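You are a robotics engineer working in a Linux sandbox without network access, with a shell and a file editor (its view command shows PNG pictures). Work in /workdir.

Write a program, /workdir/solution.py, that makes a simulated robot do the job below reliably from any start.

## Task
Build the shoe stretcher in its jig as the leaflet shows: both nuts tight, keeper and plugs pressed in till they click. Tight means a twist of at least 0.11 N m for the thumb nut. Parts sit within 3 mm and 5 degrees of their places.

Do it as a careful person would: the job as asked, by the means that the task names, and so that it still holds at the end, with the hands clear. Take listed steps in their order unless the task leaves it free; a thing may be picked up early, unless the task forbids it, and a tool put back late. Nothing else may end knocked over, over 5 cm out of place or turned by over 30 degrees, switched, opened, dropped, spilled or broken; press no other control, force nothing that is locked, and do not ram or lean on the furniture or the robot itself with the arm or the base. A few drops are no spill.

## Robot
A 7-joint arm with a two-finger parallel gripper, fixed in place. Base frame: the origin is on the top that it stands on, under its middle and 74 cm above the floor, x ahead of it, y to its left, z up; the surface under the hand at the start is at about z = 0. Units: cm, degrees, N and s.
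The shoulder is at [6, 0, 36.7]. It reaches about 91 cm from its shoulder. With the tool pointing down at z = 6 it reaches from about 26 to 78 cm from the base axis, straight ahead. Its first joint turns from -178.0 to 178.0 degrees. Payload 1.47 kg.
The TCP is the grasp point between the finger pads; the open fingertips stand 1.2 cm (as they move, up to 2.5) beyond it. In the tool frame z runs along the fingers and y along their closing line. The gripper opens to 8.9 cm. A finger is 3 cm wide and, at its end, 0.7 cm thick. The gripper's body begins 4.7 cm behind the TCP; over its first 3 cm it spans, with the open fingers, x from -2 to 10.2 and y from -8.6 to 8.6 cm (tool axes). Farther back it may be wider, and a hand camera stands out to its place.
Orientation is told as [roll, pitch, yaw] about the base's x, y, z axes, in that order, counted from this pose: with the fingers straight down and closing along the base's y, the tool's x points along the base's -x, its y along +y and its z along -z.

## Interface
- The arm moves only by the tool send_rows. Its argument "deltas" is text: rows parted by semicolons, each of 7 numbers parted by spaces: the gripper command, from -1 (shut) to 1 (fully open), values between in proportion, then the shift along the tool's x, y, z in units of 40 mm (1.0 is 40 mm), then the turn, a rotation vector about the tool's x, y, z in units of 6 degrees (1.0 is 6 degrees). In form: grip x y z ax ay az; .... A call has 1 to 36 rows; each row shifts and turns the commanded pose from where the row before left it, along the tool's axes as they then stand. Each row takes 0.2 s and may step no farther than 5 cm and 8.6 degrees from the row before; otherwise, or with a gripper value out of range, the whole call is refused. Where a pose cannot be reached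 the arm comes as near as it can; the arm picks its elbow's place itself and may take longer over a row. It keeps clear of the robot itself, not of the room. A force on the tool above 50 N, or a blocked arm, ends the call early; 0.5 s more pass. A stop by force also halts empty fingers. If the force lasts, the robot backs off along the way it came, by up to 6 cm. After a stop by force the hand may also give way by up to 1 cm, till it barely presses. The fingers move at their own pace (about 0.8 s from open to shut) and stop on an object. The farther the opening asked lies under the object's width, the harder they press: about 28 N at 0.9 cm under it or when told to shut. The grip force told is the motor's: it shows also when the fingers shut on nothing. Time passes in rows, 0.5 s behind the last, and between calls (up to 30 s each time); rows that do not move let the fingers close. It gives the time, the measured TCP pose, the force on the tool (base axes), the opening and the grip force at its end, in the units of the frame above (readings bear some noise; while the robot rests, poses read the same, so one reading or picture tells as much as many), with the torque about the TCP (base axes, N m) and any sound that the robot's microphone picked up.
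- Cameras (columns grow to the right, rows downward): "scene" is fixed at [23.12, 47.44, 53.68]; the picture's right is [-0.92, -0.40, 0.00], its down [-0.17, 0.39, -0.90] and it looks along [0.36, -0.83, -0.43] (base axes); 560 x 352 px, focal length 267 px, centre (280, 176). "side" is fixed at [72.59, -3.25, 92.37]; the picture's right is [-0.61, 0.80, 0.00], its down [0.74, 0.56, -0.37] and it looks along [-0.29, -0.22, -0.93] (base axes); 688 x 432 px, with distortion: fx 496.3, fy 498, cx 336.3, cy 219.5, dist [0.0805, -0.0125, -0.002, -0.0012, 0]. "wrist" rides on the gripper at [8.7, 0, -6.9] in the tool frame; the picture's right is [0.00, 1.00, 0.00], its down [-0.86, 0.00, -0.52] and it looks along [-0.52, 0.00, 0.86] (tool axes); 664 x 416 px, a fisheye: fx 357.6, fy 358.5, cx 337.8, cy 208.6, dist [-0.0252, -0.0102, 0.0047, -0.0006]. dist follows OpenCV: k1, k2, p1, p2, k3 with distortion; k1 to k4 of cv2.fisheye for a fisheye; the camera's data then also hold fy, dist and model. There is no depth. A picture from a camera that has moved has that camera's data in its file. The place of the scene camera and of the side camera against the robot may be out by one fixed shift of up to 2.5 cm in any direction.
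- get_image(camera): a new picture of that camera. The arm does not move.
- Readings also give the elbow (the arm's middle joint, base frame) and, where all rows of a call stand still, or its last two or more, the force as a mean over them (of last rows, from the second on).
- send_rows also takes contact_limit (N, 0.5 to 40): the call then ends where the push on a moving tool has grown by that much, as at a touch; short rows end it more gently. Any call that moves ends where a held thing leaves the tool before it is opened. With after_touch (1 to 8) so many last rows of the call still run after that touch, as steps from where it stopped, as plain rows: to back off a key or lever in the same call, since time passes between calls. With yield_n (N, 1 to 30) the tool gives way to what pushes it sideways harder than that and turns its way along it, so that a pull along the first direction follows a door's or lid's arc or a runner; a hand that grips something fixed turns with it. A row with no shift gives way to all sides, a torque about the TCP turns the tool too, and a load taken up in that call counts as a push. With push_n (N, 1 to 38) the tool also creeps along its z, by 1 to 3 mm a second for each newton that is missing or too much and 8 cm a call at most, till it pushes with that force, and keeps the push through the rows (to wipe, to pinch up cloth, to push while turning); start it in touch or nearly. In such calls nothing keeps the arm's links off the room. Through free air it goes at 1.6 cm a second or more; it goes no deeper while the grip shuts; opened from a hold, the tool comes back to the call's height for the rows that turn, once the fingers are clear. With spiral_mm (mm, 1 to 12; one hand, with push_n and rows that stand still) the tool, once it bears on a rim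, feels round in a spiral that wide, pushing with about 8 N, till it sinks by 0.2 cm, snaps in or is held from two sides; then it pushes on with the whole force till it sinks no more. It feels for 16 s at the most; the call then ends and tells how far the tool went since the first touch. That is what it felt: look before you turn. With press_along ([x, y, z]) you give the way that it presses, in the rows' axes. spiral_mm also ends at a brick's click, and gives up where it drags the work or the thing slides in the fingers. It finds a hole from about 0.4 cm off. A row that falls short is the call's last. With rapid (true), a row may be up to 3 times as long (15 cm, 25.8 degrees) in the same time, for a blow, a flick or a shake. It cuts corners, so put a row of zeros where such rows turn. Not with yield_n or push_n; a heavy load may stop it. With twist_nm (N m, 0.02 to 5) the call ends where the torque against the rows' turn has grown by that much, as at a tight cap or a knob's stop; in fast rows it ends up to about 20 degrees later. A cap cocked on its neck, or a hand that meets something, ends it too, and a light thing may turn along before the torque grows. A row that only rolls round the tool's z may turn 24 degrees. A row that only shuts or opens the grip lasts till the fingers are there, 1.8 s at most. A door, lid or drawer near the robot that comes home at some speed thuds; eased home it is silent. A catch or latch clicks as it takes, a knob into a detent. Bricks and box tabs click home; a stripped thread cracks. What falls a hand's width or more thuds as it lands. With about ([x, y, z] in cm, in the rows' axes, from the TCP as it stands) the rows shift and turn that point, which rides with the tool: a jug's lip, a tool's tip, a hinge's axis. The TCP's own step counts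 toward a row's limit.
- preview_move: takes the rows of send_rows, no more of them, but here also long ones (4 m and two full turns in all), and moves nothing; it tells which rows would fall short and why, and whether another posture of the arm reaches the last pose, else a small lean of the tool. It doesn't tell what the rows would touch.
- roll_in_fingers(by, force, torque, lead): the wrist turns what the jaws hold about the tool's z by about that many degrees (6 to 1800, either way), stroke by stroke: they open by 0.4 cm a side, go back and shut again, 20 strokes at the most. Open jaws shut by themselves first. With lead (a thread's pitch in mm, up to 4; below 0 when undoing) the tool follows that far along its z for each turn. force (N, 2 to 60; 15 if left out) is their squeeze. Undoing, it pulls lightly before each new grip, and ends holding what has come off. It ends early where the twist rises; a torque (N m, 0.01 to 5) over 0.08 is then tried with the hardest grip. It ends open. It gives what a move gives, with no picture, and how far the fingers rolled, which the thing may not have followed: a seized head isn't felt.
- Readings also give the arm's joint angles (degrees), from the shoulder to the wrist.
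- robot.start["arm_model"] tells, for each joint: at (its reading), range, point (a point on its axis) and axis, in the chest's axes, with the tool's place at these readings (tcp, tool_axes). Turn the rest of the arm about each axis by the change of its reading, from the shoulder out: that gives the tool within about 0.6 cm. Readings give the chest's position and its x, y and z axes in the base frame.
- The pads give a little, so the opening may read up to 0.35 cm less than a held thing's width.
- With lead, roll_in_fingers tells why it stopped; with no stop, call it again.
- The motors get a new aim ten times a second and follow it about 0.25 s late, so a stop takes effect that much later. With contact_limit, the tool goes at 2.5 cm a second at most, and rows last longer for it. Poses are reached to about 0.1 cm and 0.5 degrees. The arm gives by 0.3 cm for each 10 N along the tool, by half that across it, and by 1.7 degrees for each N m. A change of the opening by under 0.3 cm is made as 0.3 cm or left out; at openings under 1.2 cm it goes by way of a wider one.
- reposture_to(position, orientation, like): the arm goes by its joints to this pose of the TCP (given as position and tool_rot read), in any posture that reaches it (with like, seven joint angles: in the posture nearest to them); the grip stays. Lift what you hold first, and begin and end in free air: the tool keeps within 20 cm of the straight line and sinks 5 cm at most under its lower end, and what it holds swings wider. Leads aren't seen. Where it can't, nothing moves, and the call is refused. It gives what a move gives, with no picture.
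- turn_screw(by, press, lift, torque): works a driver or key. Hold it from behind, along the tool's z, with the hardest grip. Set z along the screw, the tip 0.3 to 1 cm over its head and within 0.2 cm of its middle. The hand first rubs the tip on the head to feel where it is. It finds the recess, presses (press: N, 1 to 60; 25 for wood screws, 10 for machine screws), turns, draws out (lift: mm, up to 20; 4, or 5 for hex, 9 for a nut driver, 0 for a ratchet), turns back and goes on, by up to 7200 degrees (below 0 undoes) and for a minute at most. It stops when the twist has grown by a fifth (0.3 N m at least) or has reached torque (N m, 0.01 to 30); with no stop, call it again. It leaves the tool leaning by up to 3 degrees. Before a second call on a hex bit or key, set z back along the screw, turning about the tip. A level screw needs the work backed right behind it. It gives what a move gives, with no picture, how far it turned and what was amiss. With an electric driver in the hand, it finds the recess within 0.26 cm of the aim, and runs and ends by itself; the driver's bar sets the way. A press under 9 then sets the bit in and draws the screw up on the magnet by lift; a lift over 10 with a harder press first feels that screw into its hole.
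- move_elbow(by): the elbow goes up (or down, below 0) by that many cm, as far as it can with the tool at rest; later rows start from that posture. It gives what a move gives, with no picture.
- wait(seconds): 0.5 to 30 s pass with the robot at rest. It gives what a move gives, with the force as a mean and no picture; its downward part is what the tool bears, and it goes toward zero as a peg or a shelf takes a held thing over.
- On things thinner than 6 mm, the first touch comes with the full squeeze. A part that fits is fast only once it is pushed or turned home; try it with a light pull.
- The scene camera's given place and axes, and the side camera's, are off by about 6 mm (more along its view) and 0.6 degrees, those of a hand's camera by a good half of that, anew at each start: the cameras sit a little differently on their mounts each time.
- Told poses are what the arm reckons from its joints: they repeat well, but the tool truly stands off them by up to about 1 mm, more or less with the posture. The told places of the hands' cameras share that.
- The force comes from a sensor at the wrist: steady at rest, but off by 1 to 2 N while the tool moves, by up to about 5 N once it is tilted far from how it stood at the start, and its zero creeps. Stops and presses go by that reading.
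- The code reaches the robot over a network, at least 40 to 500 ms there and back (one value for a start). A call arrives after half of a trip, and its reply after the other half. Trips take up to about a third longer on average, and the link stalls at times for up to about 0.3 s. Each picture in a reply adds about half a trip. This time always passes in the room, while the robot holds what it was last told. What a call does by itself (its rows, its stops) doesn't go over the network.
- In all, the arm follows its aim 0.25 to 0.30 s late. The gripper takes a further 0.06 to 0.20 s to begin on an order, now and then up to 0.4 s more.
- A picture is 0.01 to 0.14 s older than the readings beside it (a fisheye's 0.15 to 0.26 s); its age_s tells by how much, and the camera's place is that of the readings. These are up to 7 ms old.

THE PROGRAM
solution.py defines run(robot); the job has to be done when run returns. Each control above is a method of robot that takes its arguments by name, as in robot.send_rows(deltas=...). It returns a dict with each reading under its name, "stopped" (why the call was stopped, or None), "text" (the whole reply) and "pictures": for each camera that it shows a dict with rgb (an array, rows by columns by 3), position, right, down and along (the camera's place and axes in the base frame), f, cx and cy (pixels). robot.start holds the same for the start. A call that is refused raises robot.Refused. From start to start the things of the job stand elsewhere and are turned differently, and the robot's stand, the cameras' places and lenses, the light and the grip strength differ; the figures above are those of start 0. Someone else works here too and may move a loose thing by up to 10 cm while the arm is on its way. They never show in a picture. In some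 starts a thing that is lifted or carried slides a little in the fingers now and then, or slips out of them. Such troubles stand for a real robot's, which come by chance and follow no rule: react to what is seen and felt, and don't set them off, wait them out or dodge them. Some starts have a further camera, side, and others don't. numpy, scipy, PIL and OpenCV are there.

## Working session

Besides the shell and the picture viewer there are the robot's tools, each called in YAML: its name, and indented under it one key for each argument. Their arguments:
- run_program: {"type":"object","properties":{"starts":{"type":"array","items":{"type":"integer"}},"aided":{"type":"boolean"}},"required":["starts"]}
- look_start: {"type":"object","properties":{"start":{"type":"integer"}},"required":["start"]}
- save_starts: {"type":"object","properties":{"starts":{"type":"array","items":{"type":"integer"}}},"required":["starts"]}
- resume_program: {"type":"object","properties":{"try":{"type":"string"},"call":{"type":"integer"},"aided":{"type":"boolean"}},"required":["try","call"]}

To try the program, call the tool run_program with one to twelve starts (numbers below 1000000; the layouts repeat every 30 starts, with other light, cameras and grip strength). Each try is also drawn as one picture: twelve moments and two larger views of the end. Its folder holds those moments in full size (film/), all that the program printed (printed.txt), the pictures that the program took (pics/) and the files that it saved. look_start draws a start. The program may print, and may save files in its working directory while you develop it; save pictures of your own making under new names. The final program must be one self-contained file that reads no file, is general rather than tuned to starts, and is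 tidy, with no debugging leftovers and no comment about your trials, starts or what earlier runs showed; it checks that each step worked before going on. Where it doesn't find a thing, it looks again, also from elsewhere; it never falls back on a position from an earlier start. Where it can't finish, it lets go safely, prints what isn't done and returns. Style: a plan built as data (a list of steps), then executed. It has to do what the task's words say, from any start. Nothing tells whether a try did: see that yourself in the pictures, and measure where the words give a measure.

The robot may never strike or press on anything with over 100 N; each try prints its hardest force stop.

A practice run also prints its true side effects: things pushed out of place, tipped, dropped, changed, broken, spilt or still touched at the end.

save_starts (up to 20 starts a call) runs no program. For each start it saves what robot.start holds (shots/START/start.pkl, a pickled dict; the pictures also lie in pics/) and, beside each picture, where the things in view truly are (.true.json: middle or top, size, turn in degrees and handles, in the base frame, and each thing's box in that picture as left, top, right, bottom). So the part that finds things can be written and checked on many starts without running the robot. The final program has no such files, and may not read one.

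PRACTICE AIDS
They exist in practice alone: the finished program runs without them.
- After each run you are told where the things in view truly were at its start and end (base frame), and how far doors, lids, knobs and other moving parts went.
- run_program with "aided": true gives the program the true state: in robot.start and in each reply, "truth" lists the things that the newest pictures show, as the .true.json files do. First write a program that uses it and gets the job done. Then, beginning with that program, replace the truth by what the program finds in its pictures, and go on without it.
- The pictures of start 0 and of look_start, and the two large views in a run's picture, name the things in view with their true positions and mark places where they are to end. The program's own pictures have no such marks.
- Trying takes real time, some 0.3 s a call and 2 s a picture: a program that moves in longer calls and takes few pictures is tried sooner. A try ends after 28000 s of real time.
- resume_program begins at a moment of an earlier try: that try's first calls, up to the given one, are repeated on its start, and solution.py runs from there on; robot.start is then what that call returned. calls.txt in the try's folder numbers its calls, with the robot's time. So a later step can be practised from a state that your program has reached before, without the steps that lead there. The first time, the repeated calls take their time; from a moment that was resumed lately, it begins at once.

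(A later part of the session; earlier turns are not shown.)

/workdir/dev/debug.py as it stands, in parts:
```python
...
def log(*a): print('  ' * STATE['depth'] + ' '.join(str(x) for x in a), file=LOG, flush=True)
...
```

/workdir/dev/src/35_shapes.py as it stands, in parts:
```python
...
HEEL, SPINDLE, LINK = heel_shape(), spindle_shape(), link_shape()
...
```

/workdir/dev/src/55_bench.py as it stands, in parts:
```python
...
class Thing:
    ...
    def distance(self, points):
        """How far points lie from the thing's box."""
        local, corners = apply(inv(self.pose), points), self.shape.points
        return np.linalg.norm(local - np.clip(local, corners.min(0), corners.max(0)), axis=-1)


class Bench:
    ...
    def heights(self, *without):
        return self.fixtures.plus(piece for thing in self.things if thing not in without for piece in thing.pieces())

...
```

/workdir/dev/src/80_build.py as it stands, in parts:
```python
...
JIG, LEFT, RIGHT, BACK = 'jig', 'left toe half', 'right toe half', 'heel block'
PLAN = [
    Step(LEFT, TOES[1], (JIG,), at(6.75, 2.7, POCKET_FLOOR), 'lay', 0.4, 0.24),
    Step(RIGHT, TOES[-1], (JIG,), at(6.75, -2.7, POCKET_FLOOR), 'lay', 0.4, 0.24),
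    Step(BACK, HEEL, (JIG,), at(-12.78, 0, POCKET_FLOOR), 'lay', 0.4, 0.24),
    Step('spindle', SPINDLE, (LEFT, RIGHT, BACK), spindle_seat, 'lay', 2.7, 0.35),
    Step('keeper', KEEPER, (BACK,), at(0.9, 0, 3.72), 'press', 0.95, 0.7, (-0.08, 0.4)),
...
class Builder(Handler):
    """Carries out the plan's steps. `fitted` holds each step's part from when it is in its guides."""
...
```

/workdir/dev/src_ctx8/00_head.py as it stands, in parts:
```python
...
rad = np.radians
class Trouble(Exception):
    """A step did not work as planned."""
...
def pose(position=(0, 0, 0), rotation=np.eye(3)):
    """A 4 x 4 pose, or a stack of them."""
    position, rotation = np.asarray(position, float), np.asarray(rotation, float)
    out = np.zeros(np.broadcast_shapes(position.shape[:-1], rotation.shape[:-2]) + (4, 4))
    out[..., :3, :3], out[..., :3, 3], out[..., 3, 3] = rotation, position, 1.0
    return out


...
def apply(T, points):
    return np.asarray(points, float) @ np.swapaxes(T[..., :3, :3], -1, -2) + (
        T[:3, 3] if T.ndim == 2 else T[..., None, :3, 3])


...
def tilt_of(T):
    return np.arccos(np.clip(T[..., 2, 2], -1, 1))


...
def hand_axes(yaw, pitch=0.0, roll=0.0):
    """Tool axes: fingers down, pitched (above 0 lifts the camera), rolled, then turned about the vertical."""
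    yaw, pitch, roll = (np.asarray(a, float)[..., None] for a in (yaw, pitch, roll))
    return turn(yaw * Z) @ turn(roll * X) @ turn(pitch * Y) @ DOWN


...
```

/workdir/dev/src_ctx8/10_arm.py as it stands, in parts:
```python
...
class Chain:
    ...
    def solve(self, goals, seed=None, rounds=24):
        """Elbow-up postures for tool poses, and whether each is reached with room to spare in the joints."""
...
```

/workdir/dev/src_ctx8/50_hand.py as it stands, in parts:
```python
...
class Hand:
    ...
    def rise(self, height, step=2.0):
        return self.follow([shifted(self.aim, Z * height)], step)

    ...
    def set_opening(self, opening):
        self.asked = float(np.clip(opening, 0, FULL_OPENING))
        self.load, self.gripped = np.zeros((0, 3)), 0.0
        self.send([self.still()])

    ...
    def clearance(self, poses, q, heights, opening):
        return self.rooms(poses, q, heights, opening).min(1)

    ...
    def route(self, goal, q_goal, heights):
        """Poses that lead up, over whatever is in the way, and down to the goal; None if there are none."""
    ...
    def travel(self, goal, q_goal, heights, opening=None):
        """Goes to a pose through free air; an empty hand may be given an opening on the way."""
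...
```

```bash
cd /workdir/dev; cat src/35_shapes.py src/60_grasp.py; cat sm lg
```

```text
# ---------------------------------------------------------------- the things' shapes

@dataclass
class Grip:
    """A place to pinch a thing. The jaws close along `across`, or in any direction square to `around`.

    The fingertips reach one of `depths` beyond the centre. A `rough` grip only serves to shift the thing.
    """
    centre: tuple
    width: float
    pieces: tuple
    across: np.ndarray = None
    around: np.ndarray = None
    depths: tuple = (0.6, 0.4, 0.25)
    rough: float = 0.0


@dataclass(eq=False)
class Shape:
    """Convex pieces with the colour that outlines them, dark holes that face up, and points of known colour.

    `rests` are the tilts at which it may be found lying, `lays` those at which it is best let go on the way to upright:
    degrees about its y, or else rotation vectors. Wooden pieces have no colour.
    """
    name: str
    pieces: list
    centre: tuple
    holes: np.ndarray = field(default_factory=lambda: np.zeros((0, 3)))
    samples: list = field(default_factory=list)
    grips: list = field(default_factory=list)
    creases: list = field(default_factory=list)
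    rests: tuple = (0,)
    lays: tuple = (0,)
    round: bool = False
    alike: list = field(default_factory=lambda: [np.eye(4)])

    def __post_init__(self):
        self.centre, self.holes = np.array(self.centre, float), np.array(self.holes, float)
        self.points = np.concatenate([piece for piece, _ in self.pieces])
        self.size = np.linalg.norm(self.points - self.centre, axis=1).max()
        self.colour = self.pieces[0][1]

    @cached_property
    def outlined(self):
        """The same shape, with its wood as a colour."""
        return self if self.colour else replace(self, pieces=[(piece, colour or 'timber') for piece, colour in self.pieces])

    @cached_property
    def faces(self):
        """The face planes of each piece."""
        return [np.unique(ConvexHull(piece).equations.round(4), axis=0) for piece, _ in self.pieces]


def tipped(tilt):
    return turn(rad(tilt * Y if np.isscalar(tilt) else tilt))


HALF_TURNS = [np.eye(4), flat(0, 0, 0, np.pi)]


def lying(*levels, count=16):
    """A round piece about the x axis, from (radius, x) pairs."""
    return turned(*levels, count=count)[:, [2, 0, 1]]


def toe_shape(side):
    """A toe half; its rounded side faces side * y."""
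    def section(x, top):
        width = np.interp(x, [-8.25, 0.5, 2.1, 3.7, 4.7, 5.7, 6.75, 7.45, 8.25], [2.6, 3.55, 3.6, 3.47, 3.29, 2.95, 2.35, 1.66, 0.4])
        return [(x, side * (y - 1.8), z) for y, z in
                [(0, 0), (width, 0), (width, top - 1.2), (0.88 * width, top - 0.35), (0.62 * width, top), (0, top)]]

    def loft(*stations):
        return np.concatenate([section(x, top) for x, top in stations]), None

    profile = [(-8.25, 0), (-8.25, 2.6), (-4.75, 2.6), (-4.75, 4.0), (-1.35, 4.0), (0.75, 2.6), (6.95, 2.6), (8.25, 1.8), (8.25, 0)]
    mirror = np.array([1, side, 1])
    stud = np.array([5.55, -0.5, 0]) * mirror
    top = np.r_[box((-7.6, -5.4), (-1.3, -0.2), [2.6]), box((-4.1, -1.9), (-1.3, 0), [4.0]), box((1.2, 3.4, 4.6), (-1.3, 0.6), [2.6])]
    return Shape('toe half', [loft((-8.25, 2.6), (0.5, 2.6), (2.1, 2.6), (3.7, 2.6), (4.7, 2.6), (5.7, 2.6), (6.95, 2.6), (8.25, 1.8)),
                              loft((-4.75, 4.0), (-1.35, 4.0), (0.75, 2.6)),
                              (turned((0.21, 2.6), (0.21, 4.3), count=8, at=stud), 'steel')],
                 (-0.7, -0.2 * side, 1.5), np.array([(-3.03, -0.49, 4.07), (-6.43, -0.59, 2.67), (2.17, -0.1, 2.67)]) * mirror,
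                 [(top * mirror, 'wood', 1.0)],
                 [Grip((2.0, 0, 1.25), 3.6, (0, 1), across=Y),
                  Grip((-2.6, -0.15 * side, 1.6), 3.3, (0, 1), across=Y, rough=0.3),
                  Grip((-6.0, -0.35 * side, 1.3), 3.0, (0, 1), across=Y, rough=1.5),
                  Grip(stud + Z * 3.6, 0.42, (2,), around=Z, rough=3.0)]
                 + [Grip((x, y * side, 1.4), width, (0, 1), across=turn(X * rad(roll)) @ Y, rough=4 + abs(roll) / 5)
                    for x, y, width in ((-6.0, -0.35, 3.25), (2.0, 0, 3.85)) for roll in (-20, -10, 10, 20)]
                 + [Grip((x, y * side, top / 2), top, (0, 1), across=Z, depths=(0.8, 0.5), rough=0.1 * abs(x + 1))
                    for x, top, outer in ((-3.0, 4.0, 0.3), (2.9, 2.6, 0.5), (-6.6, 2.6, 0.1)) for y in (outer, -1.2)],
                 creases=[np.array([(x, -1.8 * side, z) for x, z in profile])],
                 rests=[X * roll for roll in (0, 90, -90, 180)], lays=[X * side * roll for roll in (0, 37, -39, 128, -132)])


def heel_shape():
    back = ring(2.7, 0, 24)[6:19]
    top = box((-1.3, -0.2, 2.1), (-1.9, -1.1, 1.1, 1.9), [4.5])
    sole = np.r_[back, [(2.7, -2.7, 0), (2.7, 2.7, 0)]]
    cheek = np.r_[back[:6], [(-2.64, 0.56, 0), (2.7, 0.56, 0), (2.7, 2.7, 0)]] + Z * 4.55
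    front = np.array([(2.7, side * y, z) for side in (1, -1) for y, z in [(2.7, 0), (2.7, 4.55), (0.56, 4.55), (0.56, 2.8)][::side]])
    slot = box([-2.64], (-0.56, 0.56), (2.8, 4.55))[[0, 1, 3, 2]]
    return Shape('heel block', [(prism(sole, 0, 4.55), None)], (0.3, 0, 2.2),
                 [(0.9, 1.6, 4.57), (0.9, -1.6, 4.57)],
                 [(top, 'wood', 1.2), (box((3.3, 3.8), (-2, -1, 1, 2), [4.5]), 'wood', -0.3),
                  (box((-1.5, -0.5, 0.5, 1.5), [0], [4.5]), 'spot', 0.3)],
                 [Grip((1.0, 0, 3.0), 5.4, (0,), across=Y, depths=(1.2, 0.4)),
                  Grip((0, 0, 2.2), 5.4, (0,), across=X, depths=(1.0, 0.4)),
                  Grip((-0.4, 0, 2.6), 5.4, (0,), across=Y, depths=(0.8, 0.4), rough=2.0)]
                 + [Grip((0, y, 2.6), 5.4, (0,), across=X, depths=(0.8, 0.4), rough=3.0) for y in (-0.8, 0.8)],
                 creases=[sole, cheek, cheek * (1, -1, 1), front, slot], rests=(0, 90, 180, 90 * X, -90 * X), lays=(0, 90, 90 * X, -90 * X))


def spindle_shape():
    yoke = np.array([(8.0, -0.85), (9.25, -2.9), (10.8, -2.9), (10.8, 2.9), (9.25, 2.9), (8.0, 0.85)])
    cuts = np.r_[np.linspace(-7.7, 0.3, 5), np.linspace(1.4, 8.0, 5)]
    rod = [(lying((0.41, a), (0.41, b), count=12), 'steel') for a, b in zip(cuts, cuts[1:]) if b != 1.4]
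    pins = [(turned((0.27, -0.6), (0.27, -1.2), (0.17, -1.45), count=8, at=(9.9, y)), None) for y in (-2.1, 2.1)]
    return Shape('spindle', [(lying((0.95, -10.8), (1.25, -10.5), (1.25, -8.6), (0.7, -7.7)), 'red'),
                             (lying((1.48, 0.35), (1.48, 1.35), count=20), 'brass'), (prism(yoke, 0.6, 0.6), 'steel'),
                             (prism(yoke, -0.6, 0.55), None)] + rod + pins, (0.85, 0, 0),
                 samples=[(box([-9.4], [0], [0]), 'red', 1.0), (box([0.85], (-0.9, 0, 0.9), [0]), 'brass', 1.5),
                          (box((-6, -4, -2, 3, 5, 7), [0], [0]), 'steel', 1.0), (box((9.3, 10.3), (-2.2, -1, 1, 2.2), [0.6]), 'steel', 1.0)],
                 grips=[Grip((x, 0, 0), 1.0, tuple(range(4, 12)), around=X, depths=(0.9, 0.5), rough=max(0, -0.3 * x))
                        for x in (3.3, 4.8, -1.7, -3.5, -5.3)])


def link_shape():
    end = ring(0.9, 0, 20)[:11]
    outline = np.r_[end + 2.2 * Y, -end - 2.2 * Y]
    return Shape('toe link', [(prism(outline, 0.3, 0.4), 'steel'), (prism(outline, 0, 0.3), None)], (0, 0, 0.2),
                 [(0, 2.2, 0.36), (0, -2.2, 0.36)], alike=HALF_TURNS,
                 grips=[Grip((0, 0, 0.2), 1.8, (0, 1), across=X, depths=(0.45, 0.3, 0.06, -0.1)),
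                        Grip((0, 0, 0.2), 6.2, (0, 1), across=Y, depths=(0.45, 0.3, 0.06, -0.1), rough=1.0)])


TOES = {side: toe_shape(side) for side in (1, -1)}
HEEL, SPINDLE, LINK = heel_shape(), spindle_shape(), link_shape()
KEEPER = Shape('keeper', [(box((-0.88, 0.88), (-2.26, 2.26), (0.94, 1.63)), 'brass')]
               + [(turned((0.27, 0.94), (0.27, 0.25), (0.12, 0), count=10, at=(0, y)), 'brass') for y in (-1.6, 1.6)],
               (0, 0, 1.25), creases=[box((-0.88, 0.88), (-2.26, 2.26), [z])[[0, 1, 3, 2]] for z in (0.94, 1.63)],
               rests=(0, 53, 90, 180), lays=(0, 53, 90, 100, 108), alike=HALF_TURNS,
               grips=[Grip((0, 0, 1.28), 1.8, (0, 1, 2), across=X, depths=(0.5, 0.35, 0.22, 0, -0.15)),
                      Grip((0, 0, 1.28), 4.6, (0, 1, 2), across=Y, depths=(0.5, 0.35, 0.22, 0, -0.15))])
NUT = Shape('thumb nut', [(turned((0.76, 0), (0.85, 0.09), (0.85, 0.91), (0.76, 1.0)), 'brass')], (0, 0, 0.5), [(0, 0, 1.0)],
            creases=[ring(r, z, 20) for r in (0.8, 0.27) for z in (0, 1.0)], rests=(0, 90), lays=(0, 20, 40), round=True,
            alike=[np.eye(4), pose(Z, DOWN)], grips=[Grip((0, 0, 0.5), 1.7, (0,), around=Z, depths=(0.3, 0.15, 0.55, 0, -0.15))])
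PLUG = Shape('plug', [(turned((0.93, 0.93), (0.92, 1.66), (0.66, 1.9), (0.05, 2.0)), 'black'),
                      (turned((0.28, 0.93), (0.28, 0.3), (0.15, 0), count=10), 'black')], (0, 0, 1.35),
             creases=[ring(0.93, 0.93, 20), ring(0.92, 1.66, 20)], rests=(0, 51, 93, 143, 171, 180), lays=(0, 51, 91, 100), round=True,
             grips=[Grip((0, 0, 1.3), 1.86, (0, 1), around=Z, depths=(0.5, 0.3, 0.18, 0, -0.15))])
SPACER, KNURLED_NUT, SLEEVE = (Shape(name, [(turned((radius, 0), (radius, top)), colour)], (0, 0, top / 2), round=True)
                               for name, radius, top, colour in [('spacer', 1.35, 1.35, 'brass'), ('knurled nut', 1.7, 1.4, 'black'),
                                                                 ('sleeve', 2.8, 5.0, 'red')])
BOARD = Shape('parts board', [(box((-21.75, 21.75), (-6.75, 6.75), (0.75, 0.8)), 'wood')]
              + [(box(x, y, (0.8, top)), None) for x, y, top in [
                  ((-19.35, -2.15), (3.8, 5.6), 2.1), ((-11.25, -9.25), (-4.7, -1.7), 2.55), ((0.65, 2.75), (-4.4, -2.0), 2.4),
                  ((8.1, 9.4), (-1.15, 1.7), 1.7), ((17.9, 19.25), (-2.05, 2.65), 2.1)]], (0, 0, 0.8),
              [(x, 4.72, 2.15) for x in (-18.55, -13.35, -8.15, -2.95)] + [(18.6, y, 2.15) for y in (-1.27, 1.93)],
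              [(np.r_[box(np.arange(-21, 22, 3), (-6.1, 6.1), [0.8]), box((-21, 21), np.arange(-6, 7), [0.8])], 'wood', 1.0),
               (np.r_[box(np.arange(-21, 22, 3), (-7.6, 7.4), [0.8]), box((-22.6, 22.6), np.arange(-6, 7), [0.8])], 'wood', -1.0)])
LEAN = turn(X * rad(63))
LEAFLET = Shape('leaflet', [(box((-21, 21), (0, 9), [0]) @ LEAN.T, 'steel')], (0, 0, 0), samples=[
    (np.r_[box(np.arange(-20, 21, 2), [0.6], [0]), box((-20.4, 20.4), np.arange(1, 9), [0])] @ LEAN.T, 'steel', 1.0),
    (np.r_[box(np.arange(-20, 21, 2), [-0.6], [0]), box((-21.8, 21.8), np.arange(1, 9), [0])] @ LEAN.T, 'steel', -1.0)])


# ---------------------------------------------------------------- choosing a grasp

SLIDES = (0, -0.6, 0.6, -1.15, 1.15)
STEEPEST = rad(76)
HEADINGS = rad(np.arange(0, 360, 15))
NUDGE_WAYS = np.r_[HEADINGS, rad([end + bias for end in (0, 180) for bias in (-2.5, -1.5, -0.7, 0.7, 1.5, 2.5)])]
# The play of each open finger, the margin kept round the fingers, and what such a grasp costs.
PLAYS = ((0.7, 0.1, 0.0), (0.4, 0.1, 0.4), (0.24, 0.1, 1.0), (0.16, 0.1, 2.0), (1.3, 0.1, 2.5), (0.5, -0.03, 3.0), (0.2, -0.03, 4.0))


@dataclass
class Grasp:
    """The tool's poses, postures and openings where it takes a thing and where it lets go."""
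    cost: float
    grip: Grip
    pick: np.ndarray
    q_pick: np.ndarray
    opening: float
    put: np.ndarray
    q_put: np.ndarray
    release: float
    drop: float


def pinches(grip, up):
    """Tool poses that take a grip, in the frame of a thing in which `up` is the vertical; and a cost for each."""
    if grip.around is None:
        closings = np.array([grip.across, -grip.across])
    else:
        level = np.cross(grip.around, up)
        first = unit(level) if np.linalg.norm(level) > 0.03 else Y
        closings = turn(rad(np.arange(0, 360, 15))[:, None] * grip.around) @ first
    closings = closings[abs(closings @ up) < 0.55]
    y = np.repeat(closings, 72, 0)
    pitch = np.tile(rad(np.arange(0, 360, 5)), len(closings))[:, None]
    down = unit(y * y[:, 2:] - Z + 1e-6 * np.cross(y, X))
    z = np.cos(pitch) * down + np.sin(pitch) * np.cross(y, down)
    axes = np.stack([np.cross(y, z), y, z], -1)[z @ up < -0.3]
    offsets = np.array([(slide, 0, depth - tip_depth(grip.width)) for depth in grip.depths for slide in SLIDES])
    costs = np.array([1.2 * abs(slide) + 1.5 * abs(depth - grip.depths[0]) + 12 * max(0.1 - depth, 0) + grip.rough
                      for depth in grip.depths for slide in SLIDES])
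    tools = pose(np.array(grip.centre) + offsets @ np.swapaxes(axes, 1, 2), axes[:, None])
    return tools.reshape(-1, 4, 4), np.tile(costs, len(axes))


def lean_cost(ups):
    """From the vertical in the tool's frame: grows as the tool leans, and faster as its closing line leaves the level."""
    return (np.arccos(np.clip(-ups[..., 2], -1, 1)) / rad(40)) ** 2 + (ups[..., 1] / 0.3) ** 2


def level_costs(poses, holds, width, lean):
    """For each hold: its least lean cost at one of a thing's poses; infinite if it leans too far or dips into the table."""
    rows = np.unique(poses[:, 2].round(3), axis=0)[:, None, None] @ holds
    tips = np.c_[box((-1.5, 1.5), (-width / 2 - 0.7, width / 2 + 0.7), [tip_depth(width)]), np.ones(4)]
    free = ((rows[:, :, 0] @ tips.T).min(-1) > 0.12) & (rows[:, :, 0, 2] < -np.cos(lean))
    return np.where(free, lean_cost(rows[:, :, 0]), np.inf).min(0)


def widest_play(tools, grip, open_heights, shut_heights):
    """For each tool pose: the widest opening at which the fingers are free, and its cost, infinite if there is none."""
    openings, costs = np.zeros(len(tools)), np.full(len(tools), np.inf)
    left = np.flatnonzero(shut_heights.room(apply(tools, finger_points(grip.width + 0.5, grip.width + 0.4, -0.03))) > 0)
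    for play, margin, cost in PLAYS:
        opening = max(grip.width + 2 * play, 1.3)
        free = np.minimum(open_heights.room(apply(tools[left], finger_points(opening, None, margin))),
                          shut_heights.room(apply(tools[left], finger_points(opening, grip.width + 0.4 - 3 * margin, margin)))) > margin + 0.03
        openings[left[free]], costs[left[free]] = opening, cost
        left = left[~free]
    return openings, costs


def arm_cost(chain, tools, width, heights):
    """For each tool pose: the posture, and its cost, infinite where the arm can't take it or meets something."""
    q, reached = chain.solve(tools)
    reached &= chain.solve(shifted(tools, Z * 6.0), q, 8)[1]
    room = np.minimum(heights.room(apply(tools, body_points(width + 1.0)), True),
                      heights.room(link_points(chain.forward(q)[1]), True) - 0.5)
    costs = np.maximum(2 - room, 0) + 2 * np.maximum(abs(q[:, 6]) - rad(140), 0) + 8 * np.maximum(q[:, 3] - rad(155), 0)
    return q, np.where(reached & (room > 0.4), costs, np.inf)


def choose_grasp(chain, heights, thing, goals, rough=False, drop=0.0, lean=STEEPEST, via=()):
    """The best grasp that takes a thing to one of the goal poses, among `heights` that leave the thing out; or None.

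    The hand may let go `drop` above the goal and lean by up to `lean` there; it has to be free for the motions `via` from there.
    """
    best, whole = None, heights.plus(thing.pieces())
    for grip in (grip for grip in thing.shape.grips if rough or not grip.rough):
        holds, costs = pinches(grip, thing.pose[2, :3])
        costs = (costs + 0.6 * level_costs(thing.pose[None], holds, grip.width, STEEPEST)
                 + (0.6 if rough else 2.0) * level_costs(goals, holds, grip.width, lean))
        order, rest = np.argsort(costs)[:np.isfinite(costs).sum()], heights.plus(thing.pieces(grip.pieces))
        for first in range(0, len(order), 150):
            batch = order[first:first + 150]
            if best and costs[batch[0]] > best.cost:
                break
            picks = thing.pose @ holds[batch]
            openings, total = widest_play(picks, grip, whole, rest)
            free = np.flatnonzero(np.isfinite(total))
            if not len(free):
                continue
            q, strain = arm_cost(chain, picks[free], grip.width, whole)
            total = total[free] + costs[batch[free]] + strain
            for k in np.argsort(total):
                if total[k] < (best.cost if best else np.inf):
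                    puts = goals @ holds[batch[free[k]]]
                    leaning = lean_cost(puts[:, 2])
                    puts = puts[leaning < leaning.min() + 0.3]
                    releases, extra = widest_play(shifted(puts, Z * drop), grip, heights, heights)
                    fit_in = np.flatnonzero(np.isfinite(extra))
                    if not len(fit_in):
                        continue
                    q_put, strain = arm_cost(chain, puts[fit_in], grip.width, heights)
                    strain += sum(arm_cost(chain, motion @ puts[fit_in], grip.width, heights)[1] for motion in via)
                    extra = 0.5 * extra[fit_in] + strain + 0.05 * abs(q_put - q[k]).sum(1)
                    m = extra.argmin()
                    if total[k] + extra[m] < (best.cost if best else np.inf):
                        best = Grasp(total[k] + extra[m], grip, picks[free[k]], q[k], openings[free[k]],
                                     puts[fit_in[m]], q_put[m], releases[fit_in[m]], drop)
    return best


def choose_push(chain, heights, point, along):
    """The pose and posture in which the shut fingertips press down on a point, lying along a line if they can."""
    yaw, pitch, roll = (v.ravel() for v in np.meshgrid(HEADINGS, rad([0, -15, 15, -30, 30]), rad([0, -12, 12, -24, 24])))
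    axes = hand_axes(yaw, pitch, roll)
    tips = np.c_[1.5 * np.sign(-axes[:, 2, 0].round(3)), 0.7 * np.sign(-axes[:, 2, 1].round(3)), np.full(len(yaw), tip_depth(0))]
    tools = pose(point - (axes @ tips[..., None])[..., 0], axes)
    q, costs = arm_cost(chain, tools, 0.0, heights)
    costs += 3 * abs(pitch) + 2 * abs(roll) + 0.3 * abs(axes[:, :, 1] @ along) + 0.1 * abs(q[:, 6])
    costs[heights.room(apply(tools, finger_points(0))) < 0.15] = np.inf
    if not np.isfinite(costs.min()):
        raise Trouble('no way to press')
    return tools[costs.argmin()], q[costs.argmin()]


def choose_nudge(chain, heights, thing, ahead):
    """How the shut fingertips can slide a hemmed-in small thing into the open: tool pose, posture and shift; or None."""
    body = thing.middle + 0.7 * (apply(thing.pose, thing.shape.points) - thing.middle)
    floor, top = np.percentile(apply(thing.pose, thing.shape.points)[:, 2], (0, 100))
    fingers = finger_points(0, margin=0.05)

    def hemmed(point):
        around = point * (1, 1, 0) + np.r_[ring(1.8, floor + 0.4), ring(2.8, floor + 0.4), ring(5.5, floor + 8)]
        return (around[:, 2] < heights.at(around)).mean()

    pushes = [(3 * hemmed(thing.middle + length * way) + 0.03 * length, length, way)
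              for way in turn((ahead + NUDGE_WAYS)[:, None] * Z)[:, :, 0] for length in (3, 5, 8, 12, 16, 20, 25, 32)
              if heights.room(np.concatenate([body + s * way for s in np.arange(0.5, length + 1, 0.5)])) > 0]
    for cost, length, way in sorted(pushes, key=lambda push: push[0]):
        if cost - 0.03 * length > 3 * hemmed(thing.middle) - 0.4:
            continue
        yaw, pitch, roll = (v.ravel() for v in np.meshgrid(math.atan2(way[1], way[0]) + HEADINGS[::6],
                                                           rad([0, -20, 20, -40, 40]), rad([0, -15, 15, -30, 30, -45, 45])))
        axes = hand_axes(yaw, pitch, roll)
        points = fingers @ np.swapaxes(axes, 1, 2)
        rise = points[..., 2] - points[..., 2].min(1, keepdims=True)
        tips = (points * (rise < 0.6)[..., None]).sum(1) / (rise < 0.6).sum(1)[:, None]
        front = np.where(rise < 2.0, (points - tips[:, None]) @ way, 0).max(1)
        behind = ((thing.middle - body) @ way).max() / 0.7 + 0.4
        tools = pose((thing.middle - tips - (front + behind)[:, None] * way) * (1, 1, 0)
                     + Z * (floor + 0.25 - points[..., 2].min(1, keepdims=True)), axes)
        costs = abs(pitch) + abs(roll) + 0.3 * abs(axes[:, :, 0] @ way)
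        offsets = box([0], (0, -0.3, 0.3, -0.6, 0.6), (0, 0.2 * min(top - floor, 1.5))) @ np.array([way, np.cross(Z, way), Z])
        tools = shifted(tools, offsets[:, None]).reshape(-1, 4, 4)
        shift, costs = (length + 0.4) * way, (costs + np.linalg.norm(offsets, axis=1)[:, None]).ravel()
        for share in np.linspace(0, 1, 2 * length):
            free = heights.room(apply(shifted(tools, share * shift), fingers)) > 0.1
            tools, costs = tools[free], costs[free]
        for share in (1, 0.75, 0.5, 0.25, 0) if len(tools) else ():
            q, strain = arm_cost(chain, shifted(tools, share * shift), -1.0, heights)
            costs += strain / 5
        if np.isfinite(costs).any():
            return tools[costs.argmin()], q[costs.argmin()], shift
    return None


def equivalents(shape, T):
    """All poses in which a shape fills the same place as at T."""
    spins = [flat(0, 0, 0, yaw) for yaw in rad(np.arange(0, 360, 15))] if shape.round else [np.eye(4)]
    return np.array([T @ spin @ flip for spin in spins for flip in shape.alike])


def nearest_like(shape, seat, T):
    """Of the poses in which a shape fills the seat, the one that is turned least from T."""
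    poses = [seat @ flip for flip in shape.alike]
    if shape.round:
        poses = [P @ flat(0, 0, 0, yaw_of(inv(P) @ T)) for P in poses]
    return min(poses, key=lambda P: gap(P, T)[1])


def resting(shape, attitude, yaws):
    """Poses in which a shape rests on the plane z = 0 with its centre over the origin."""
    rotations = turn(yaws[:, None] * Z) @ attitude
    return pose(-(rotations @ shape.centre) * (1, 1, 0) - Z * (shape.points @ attitude[2]).min(), rotations)


def lay_bys(bench, thing, attitude, shoulder):
    """Poses on free stretches of the table, within easy reach, where a thing can wait."""
    heights = bench.heights(thing)
    heights.add(apply(bench.jig, box((-22, 19), (-8, 8), [1])))
    room = Heights(cells=cv2.distanceTransform(np.uint8(heights.cells < 0.05), cv2.DIST_L2, 5) * Heights.CELL)
    edge = thing.shape.size + 3
    spots = apply(bench.jig, box(np.arange(edge - 50, 42, 2.0), np.arange(edge - 35, 20, 2.0), [0]))
    radius = np.linalg.norm((spots - shoulder)[:, :2], axis=1)
    usual = 0.12 * np.maximum(abs(radius - 50) - 6, 0) + 0.02 * np.linalg.norm(spots - thing.middle, axis=1)
    goals = []
    for T in resting(thing.shape, attitude, rad(np.arange(0, 360, 30))):
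        free = room.at(spots[:, None] + apply(T, thing.shape.points[::3])).min(1)
        costs = np.where((free > 2.0) & (radius > 30) & (radius < 68), usual + 0.35 * np.maximum(7 - free, 0), np.inf)
        order = np.argsort(costs)[:60]
        goals += [shifted(T, spots[k]) for k in order[thinned(spots[order], 6.0)[:3]] if np.isfinite(costs[k])]
    return np.array([like for goal in goals for like in equivalents(thing.shape, goal)])


#!/usr/bin/env python
# sm RUN... : one line per attempt at a step
import sys, glob, re
for run in sys.argv[1:]:
    for d in sorted(glob.glob('/workdir/runs/*%s' % run) or glob.glob('/workdir/runs/%s*' % run)):
        print('==', d.split('/')[-1]); out = []; last = ''; g = ''; seen = set(); chk = ''; tap = None
        def flush():
            global chk
            if out: print(' '.join(out + [chk])[:420])
            out.clear(); seen.clear(); chk = ''
        for l in open(d + '/log.txt'):
            s = l.strip(); nums = lambda t: [float(x) for x in re.findall(r'-?\d+\.?\d*(?:e-?\d+)?', t)]
            if s.startswith('> do'): flush(); out.append(re.sub(r'> do +(.*) \[call (\d+).*', r'\1#\2:', s).replace(' half', '').replace(' plug', 'P').replace('left ', 'L').replace('right ', 'R'))
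            elif s.startswith('< inspect False'): out.append('gone(%s)' % re.search(r'<([a-z ]+) \[', s).group(1).split()[-1])
            elif s.startswith('< choose_grasp <'): g = re.sub(r'.*c([\d.]+) .*lean (\S+) .*', r'c\1 l\2', s)
            elif s.startswith('> put_aside'): out.append('ASIDE(%s t%.0f)' % (re.search(r'<([a-z ]+) \[', s).group(1).split()[-1], float(re.search(r' t([\d.]+) s', s).group(1))))
            elif s.startswith('> nudge'): out.append('NUDGE')
            elif s.startswith('> insert'): out.append(g.split()[-1])
            elif s.startswith('in hand') and 'TRUE' in s:
                v = nums(s[s.index('d['):])
                if max(map(abs, v[:3])) > 0.17 or 2 < v[4] < 178: out.append('HAND%s t%d' % (v[:3], v[4]))
            elif s.startswith('touch'): out.append('T%.2f' % (nums(s)[-1] - 0.25) if 'True' in s else 'T-')
            elif s.startswith('leaned'): out[-1] += '>%.2f' % nums(s)[-1]; tap = nums(s)[1:3]
            elif s.startswith('spiral'): out.append('SP%s' % nums(s))
            elif s.startswith('pushed'): out.append(('@%s ' % tap if tap else '') + '%dN%s' % (nums(s)[0], '*' if 'True' in s else ' noclick %.2f' % nums(s)[-1]))
            elif s.startswith('> press'): out.append('PRESS')
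            elif 'roll_in_fingers' in s: out.append('r%d%s' % (float((re.search(r"rolled': (-?[\d.]+)", s) or [0, 0])[1]), '!' if 'twist' in s else ''))
            elif s.startswith('> check'): last = 'check'
            elif s.startswith('fit') and last == 'check': v = nums(s[s.index('moved'):]); chk = '| chk %s a%.2f' % (v[:3], v[6])
            elif s.startswith('TROUBLE') and s not in seen: seen.add(s); out.append('!!' + s[8:70])
            elif 'passed its limit' in s: out.append('FORCE' + re.search(r'at (\d+) N', s).group(1) + s.split()[0])
            elif 'SHORT' in s: out.append('short' + s.split()[0])
            elif s.startswith(('end calls', 'Traceback')) or 'Error' in s: flush(); print(s[:200])
            if s.startswith(('> do', '> recover')): last = ''
            if s.startswith(('> do', 'pushed')): tap = None
        flush()
#!/bin/bash
# lg RUN [from-pattern] [lines] [width]
f=$(ls -d /workdir/runs/*$1 | tail -1)/log.txt
sed "s/'stops so far': '[^']*',\? \?//; s/'stops so far': \[[^]]*\],\? \?//; s/'stops so far': [0-9]*,\? \?//; s/ {}$//; s/out of reach, approached as far as the arm can/SHORT/" $f | grep -v '^ *view\|send_rows {} p[^]]*] q[^]]*] F[^]]*] M[^]]*] w[0-9.]* *$' | sed -n "/${2:-> do}/,\$p" | cut -c1-${4:-230} | head -${3:-80}
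```

```bash
cd /workdir/dev; cat > chaos.py <<'EOF'


def spill(B, dice, where=None):
    """DEV: carries the held thing somewhere and drops it at a tilt."""
    hand, b, thing = B.hand, B.bench, B.thing
    H = b.heights(thing)
    for _ in range(400):
        kind = where or dice.choice(['table', 'table', 'board', 'jig'])
        p = (apply(b.jig, (dice.uniform(-32, 28), dice.uniform(-18, 10), 0)) if kind == 'table' else
             apply(b.board, (dice.uniform(-16, 16), dice.uniform(-4, 2), 0)) if kind == 'board' else apply(b.jig, (dice.uniform(-14, 14), dice.uniform(-5, 5), 0)))
        if not 32 < np.linalg.norm((p - hand.chain.shoulder)[:2]) < 62 or min([t.distance(p) for t in b.things if t is not thing and t.shape.size > 2.4] + [99]) < thing.shape.size * 0.8:
            continue
        T = pose(p * (1, 1, 0) + Z * dice.uniform(7, 13), hand_axes(dice.uniform(0, 6.28), rad(dice.uniform(-60, 60)) * (thing.shape is HEEL), rad(dice.uniform(-70, 70))))
        q, ok = hand.chain.solve(T[None])
        if ok[0] and np.degrees(tilt_of(T @ B.held)) > 42 and hand.clearance(T[None], q, H, hand.opening)[0] > 2.5 and hand.route(T, q[0], H) is not None:
            hand.travel(T, q[0], H); hand.set_opening(8.89); hand.rise(6.0)
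            log('SPILLED', thing.shape.name, kind, p)
            return T[:3, 3] * (1, 1, 0)
    log('no spill place')


def main(robot):
    dice = np.random.default_rng(int(abs(robot.start['position'][0] * 1000 + robot.start['joint angles'][0] * 77)))
    todo = {LEFT, RIGHT, BACK}
    plain = Builder.insert
    def insert(self, step):
        if step.name in todo:
            todo.discard(step.name)
            if spill(self, dice) is not None:
                raise Trouble('dropped')
        return plain(self, step)
    Builder.insert = insert
    del PLAN[4:]
    globals()['plain_run'](robot)
plain_run = run
EOF
./mk chaos.py; cat src/50_hand.py
```

```text
# ---------------------------------------------------------------- moving the hand

GIVE = 0.03  # cm for each N along the tool


class Hand:
    """Moves the hand by rows and keeps track of where it is."""

    def __init__(self, robot):
        self.robot, self.chain = robot, Chain(robot.start)
        self.lens = Lens()
        self.asked, self.load, self.gripped, self.clicked = FULL_OPENING, np.zeros((0, 3)), 0.0, False
        self.bumps = []
        self.note(robot.start)
        self.aim, self.unloaded = self.pose, self.force

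    def note(self, reply):
        self.reply = reply
        self.pose = pose(reply['position'], Rotation.from_euler('xyz', reply['tool_rot'], degrees=True).as_matrix() @ DOWN)
        self.joints, self.opening = rad(reply['joint angles']), reply['width']
        self.force = np.array(reply['ft_force'], float)
        self.clicked |= any(sound in str(reply.get('heard')) for sound in ('snap', 'click'))
        if self.gripped and (self.opening < 0.4 * self.gripped or 'left the tool' in (reply['stopped'] or '')):
            self.load, self.gripped, self.aim = np.zeros((0, 3)), 0.0, self.pose
            raise Trouble('a part slipped out of the fingers')
        return reply

    def still(self):
        return [2 * self.asked / FULL_OPENING - 1, 0, 0, 0, 0, 0, 0]

    def rows(self, poses, step=4.0, swing=rad(8)):
        rows, last = [], self.aim
        for goal in poses:
            far, angle = gap(last, goal)
            count = max(1, math.ceil(far / step), math.ceil(angle / swing))
            for T in between(last, goal, np.arange(1, count + 1) / count):
                move = inv(last) @ T
                rows.append([self.still()[0], *move[:3, 3] / 4, *turn_of(move[:3, :3]) / rad(6)])
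                last = T
        return rows

    def send(self, rows, **options):
        text = '; '.join(' '.join('%.5f' % v for v in row) for row in rows)
        return self.note(self.robot.send_rows(deltas=text, **options))

    def follow(self, poses, step=4.0, swing=rad(8), **options):
        """Goes through the poses in straight lines; tells whether it came to the last one unhindered."""
        rows = self.rows(poses, step, swing)
        for first in range(0, len(rows), 36):
            if self.send(rows[first:first + 36], **options)['stopped']:
                self.aim = self.pose
                return False
        far, angle = gap(self.pose, poses[-1])
        arrived = far < 0.3 and angle < rad(1.5)
        self.aim = between(poses[-1], self.pose, [0.3])[0] if arrived else self.pose
        return arrived

    def rise(self, height, step=2.0):
        return self.follow([shifted(self.aim, Z * height)], step)

    def touch(self, goal, force=3.0, step=0.25):
        """Creeps toward a pose till it meets something; tells whether it did."""
        self.unloaded, self.clicked = self.force, False
        self.follow([goal], step, contact_limit=force)
        return bool(self.reply['stopped'])

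    def feel_round(self):
        """From a touch on a rim, feels for the hole."""
        self.send([self.still()] * 15, push_n=8, spiral_mm=3.5, press_along=[float(v) for v in -self.pose[2, :3]])
        self.aim = self.pose

    def bear_down(self, most, floor):
        """From a touch, pushes straight down in stages till a click, a force or a height; then eases off.

        Gives the force and the position that it came to.
        The arm gives sideways under load, so each stage also takes back the drift and the side force of the last.
        """
        start, back, load = self.pose, np.zeros(2), self.force - self.unloaded
        self.aim = aim = shifted(self.aim, -Z * GIVE * max(load[2], 0))
        for stage in range(14):
            if self.clicked or load[2] > most - 2 or self.pose[2, 3] < floor or stage and self.reply['stopped']:
                break
            more = min(most - load[2], 5.0 if stage < 2 else 8.0)
            back = back - 0.8 * ((self.pose - start)[:2, 3] - 0.6 * GIVE * load[:2])
            back, aim = back * (1 + more / max(load[2], 8.0)), shifted(aim, -Z * GIVE * more)
            rows, self.aim = self.rows([shifted(aim, np.r_[back, 0])], 0.1), shifted(aim, np.r_[back, 0])
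            self.send(rows + [self.still()] * 2)
            load = self.force - self.unloaded
        if self.reply['stopped']:
            self.aim = self.pose
        reached = self.pose[:3, 3]
        self.follow([pose(reached - np.r_[0.3 * (reached[:2] - start[:2, 3]), -0.03], start[:3, :3])], 0.4)
        return load[2], reached

    def roll(self, degrees, torque, lead):
        """Turns what stands between the open jaws; gives how far the fingers rolled and whether the torque was reached."""
        reply = self.note(self.robot.roll_in_fingers(by=degrees, torque=torque, lead=lead))
        self.aim, self.asked = self.pose, self.opening
        return abs(reply.get('fingers rolled', 0)), 'torque' in (reply['stopped'] or '')

    def unwind(self):
        """Rolls the wrist well back into its range."""
        self.follow([self.aim @ flat(0, 0, 0, np.clip(self.joints[6], -1.5, 1.5) - self.joints[6])], swing=rad(20))

    def set_opening(self, opening):
        self.asked = float(np.clip(opening, 0, FULL_OPENING))
        self.load, self.gripped = np.zeros((0, 3)), 0.0
        self.send([self.still()])

    def look(self):
        picture = self.robot.get_image(camera='wrist')['pictures']['wrist']
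        return View(picture, self.pose, self.opening, self.lens)

    def hull(self, poses, q, opening):
        """For each pose and posture: points on the fingers, the load, the hand's body and the arm."""
        return np.concatenate([apply(poses, np.r_[finger_points(opening)[::3], self.load, body_points(opening)]),
                               link_points(self.chain.forward(q)[1]) - Z], 1)

    def rooms(self, poses, q, heights, opening):
        points = self.hull(poses, q, opening)
        return points[..., 2] - heights.at(points, True)

    def clearance(self, poses, q, heights, opening):
        return self.rooms(poses, q, heights, opening).min(1)

    def exits(self, T, q, heights):
        """Free ways up from a pose, straight or toward the middle of the arm's range, each as (poses, last posture)."""
        out = T[:2, 3] - self.chain.shoulder[:2]
        radius = np.linalg.norm(out)
        slide = np.r_[unit(out) * (max(38 - radius, 8) if radius < 52 else min(66 - radius, -8)), 0]
        shifts = [(slide, slide + Z * lift) for lift in (4, 13, 28)]
        if not under_plate(apply(T, self.load)):
            shifts += [(0 * Z, Z * lift) for lift in (0, 4, 8, 13, 20, 28, 36)]
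            shifts += [(Z * first, Z * lift + slide) for first, lift in ((0, 4), (2, 6), (4, 8), (8, 13), (4, 20), (8, 30))]
        ways = [[T, shifted(T, first), shifted(T, last)] for first, last in shifts]
        fine = np.concatenate([between(a, b, np.linspace(0.2, 1, 5)) for way in ways for a, b in zip(way, way[1:])])
        postures, free = self.chain.solve(fine, q, 16)
        at_first = self.rooms(T[None], q[None], heights, self.opening)
        rooms = self.rooms(fine, postures, heights, self.opening)
        free &= (rooms > np.minimum(at_first - 0.01, 0.8)).all(1) | (np.linalg.norm((fine - T)[:, :2, 3], axis=1) < 0.01)
        return [(way[1:], last) for way, last, ok in zip(ways, postures[9::10], free.reshape(-1, 10).all(1)) if ok]

    def route(self, goal, q_goal, heights):
        """Poses that lead up, over whatever is in the way, and down to the goal; None if there are none."""
        q_now = self.chain.solve(self.aim[None], self.joints * (1, 1, 0, 1, 1, 1, 1))[0][0]
        starts = self.exits(self.aim, q_now, heights) or [([self.aim], q_now)]
        ends = self.exits(goal, q_goal, heights)
        pairs = sorted(((a, b) for a in starts for b in ends),
                       key=lambda p: gap(self.aim, p[0][0][-1])[0] + gap(goal, p[1][0][-1])[0] + max(p[0][0][-1][2, 3], p[1][0][-1][2, 3]))
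        for (up, qa), (down, qb) in pairs:
            q = np.r_[[qa], joint_line(qa, qb, rad(7))]
            over = self.chain.forward(q)[0]
            if (self.clearance(over, q, heights, self.opening).min() > 2.0
                    and all(np.linalg.norm(over[:, :3, 3] - bump, axis=1).min() > 6 for bump in self.bumps)):
                way = [self.aim] + up + list(over[1:-1]) + down[::-1] + [goal]
                return [b for a, b in zip(way, way[1:]) if max(gap(a, b)) > 1e-3]
        return None

    def detour(self, goal, q_goal, heights):
        """Poses of a way to the goal that is found by trying postures at random; None if none is found.

        A point of the robot that is close to something at either end may stay as close while it is near that end.
        """
        chain = self.chain
        poses = np.array([self.aim, goal])
        ends = chain.solve(poses, np.array([self.joints, q_goal]))[0]
        at_ends = self.hull(poses, ends, self.opening)

        def free(q):
            poses = chain.forward(q)[0]
            points, ok = self.hull(poses, q, self.opening), poses[:, 2, 2] < 0
            for wide, need in ((True, 2.0), (False, 0.5)):
                for end in at_ends:
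                    need = np.where(np.linalg.norm(points - end, axis=2) < 6, np.minimum(need, end[:, 2] - heights.at(end, wide) - 0.1), need)
                ok &= (points[..., 2] - heights.at(points, wide) > need).all(1)
            return ok & [all(np.linalg.norm(T[:3, 3] - bump) > 6 for bump in self.bumps) for T in poses]

        way = joint_way(ends, free)
        return way if way is None else list(chain.forward(way)[0]) + [goal]

    def travel(self, goal, q_goal, heights, opening=None):
        """Goes to a pose through free air; an empty hand may be given an opening on the way."""
        self.straighten(heights, rad(45 if self.gripped else 28))
        if opening is not None and abs(opening - self.asked) > 0.05:
            self.set_opening(opening)
        for _ in range(3):
            way = self.route(goal, q_goal, heights)
            if way is None:
                way = self.detour(goal, q_goal, heights)
            if way is None:
                raise Trouble('no free way for the hand')
            way = [self.aim] + way
            if len(way) == 1 or self.follow(way[1:], 3.0, rad(6)):
                return
            if self.reply['stopped']:
                self.bumps.append(self.pose[:3, 3])
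                passed = np.argmin([sum(gap(self.pose, a)) + sum(gap(self.pose, b)) - sum(gap(a, b)) for a, b in zip(way, way[1:])])
                self.follow(way[passed::-1], 2.0, rad(6))
                raise Trouble('the hand has met something on its way')
            self.rise(5.0)
            self.unwind()
            self.straighten(heights, 0.0)
        raise Trouble('the hand does not come to its place')

    def straighten(self, heights, astray):
        """Takes an arm that has gone astray by this angle out into free air, and there back to the elbow-up posture."""
        q, reached = (answer[0] for answer in self.chain.solve(self.aim[None]))
        if not reached:
            q = self.chain.solve(self.aim[None], self.joints * (1, 1, 0, 1, 1, 1, 1))[0][0]
        if abs(q - self.joints).max() < astray:
            return
        for way, last in sorted(self.exits(self.aim, q, heights), key=lambda out: gap(self.aim, out[0][-1])[0]):
            if last[1] > rad(-8) and self.clearance(way[-1][None], last[None], heights, self.opening)[0] > 7 and self.follow(way):
                with suppress(self.robot.Refused):
                    self.note(self.robot.reposture_to(position=self.reply['position'], orientation=self.reply['tool_rot'],
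                                                      like=[float(a) for a in np.degrees(last)]))
                    self.aim = self.pose
                return

    def camera_poses(self, target, distance, slants, headings):
        """Tool poses from which the camera looks at the target, for each slant from the vertical and each heading."""
        slant, heading = (v.ravel() for v in np.meshgrid(slants, headings))
        axes = hand_axes(heading, rad(31.1) - slant)
        eye = target - distance * axes @ CAMERA_MOUNT[:3, 2]
        return pose(eye - axes @ CAMERA_MOUNT[:3, 3], axes)
```

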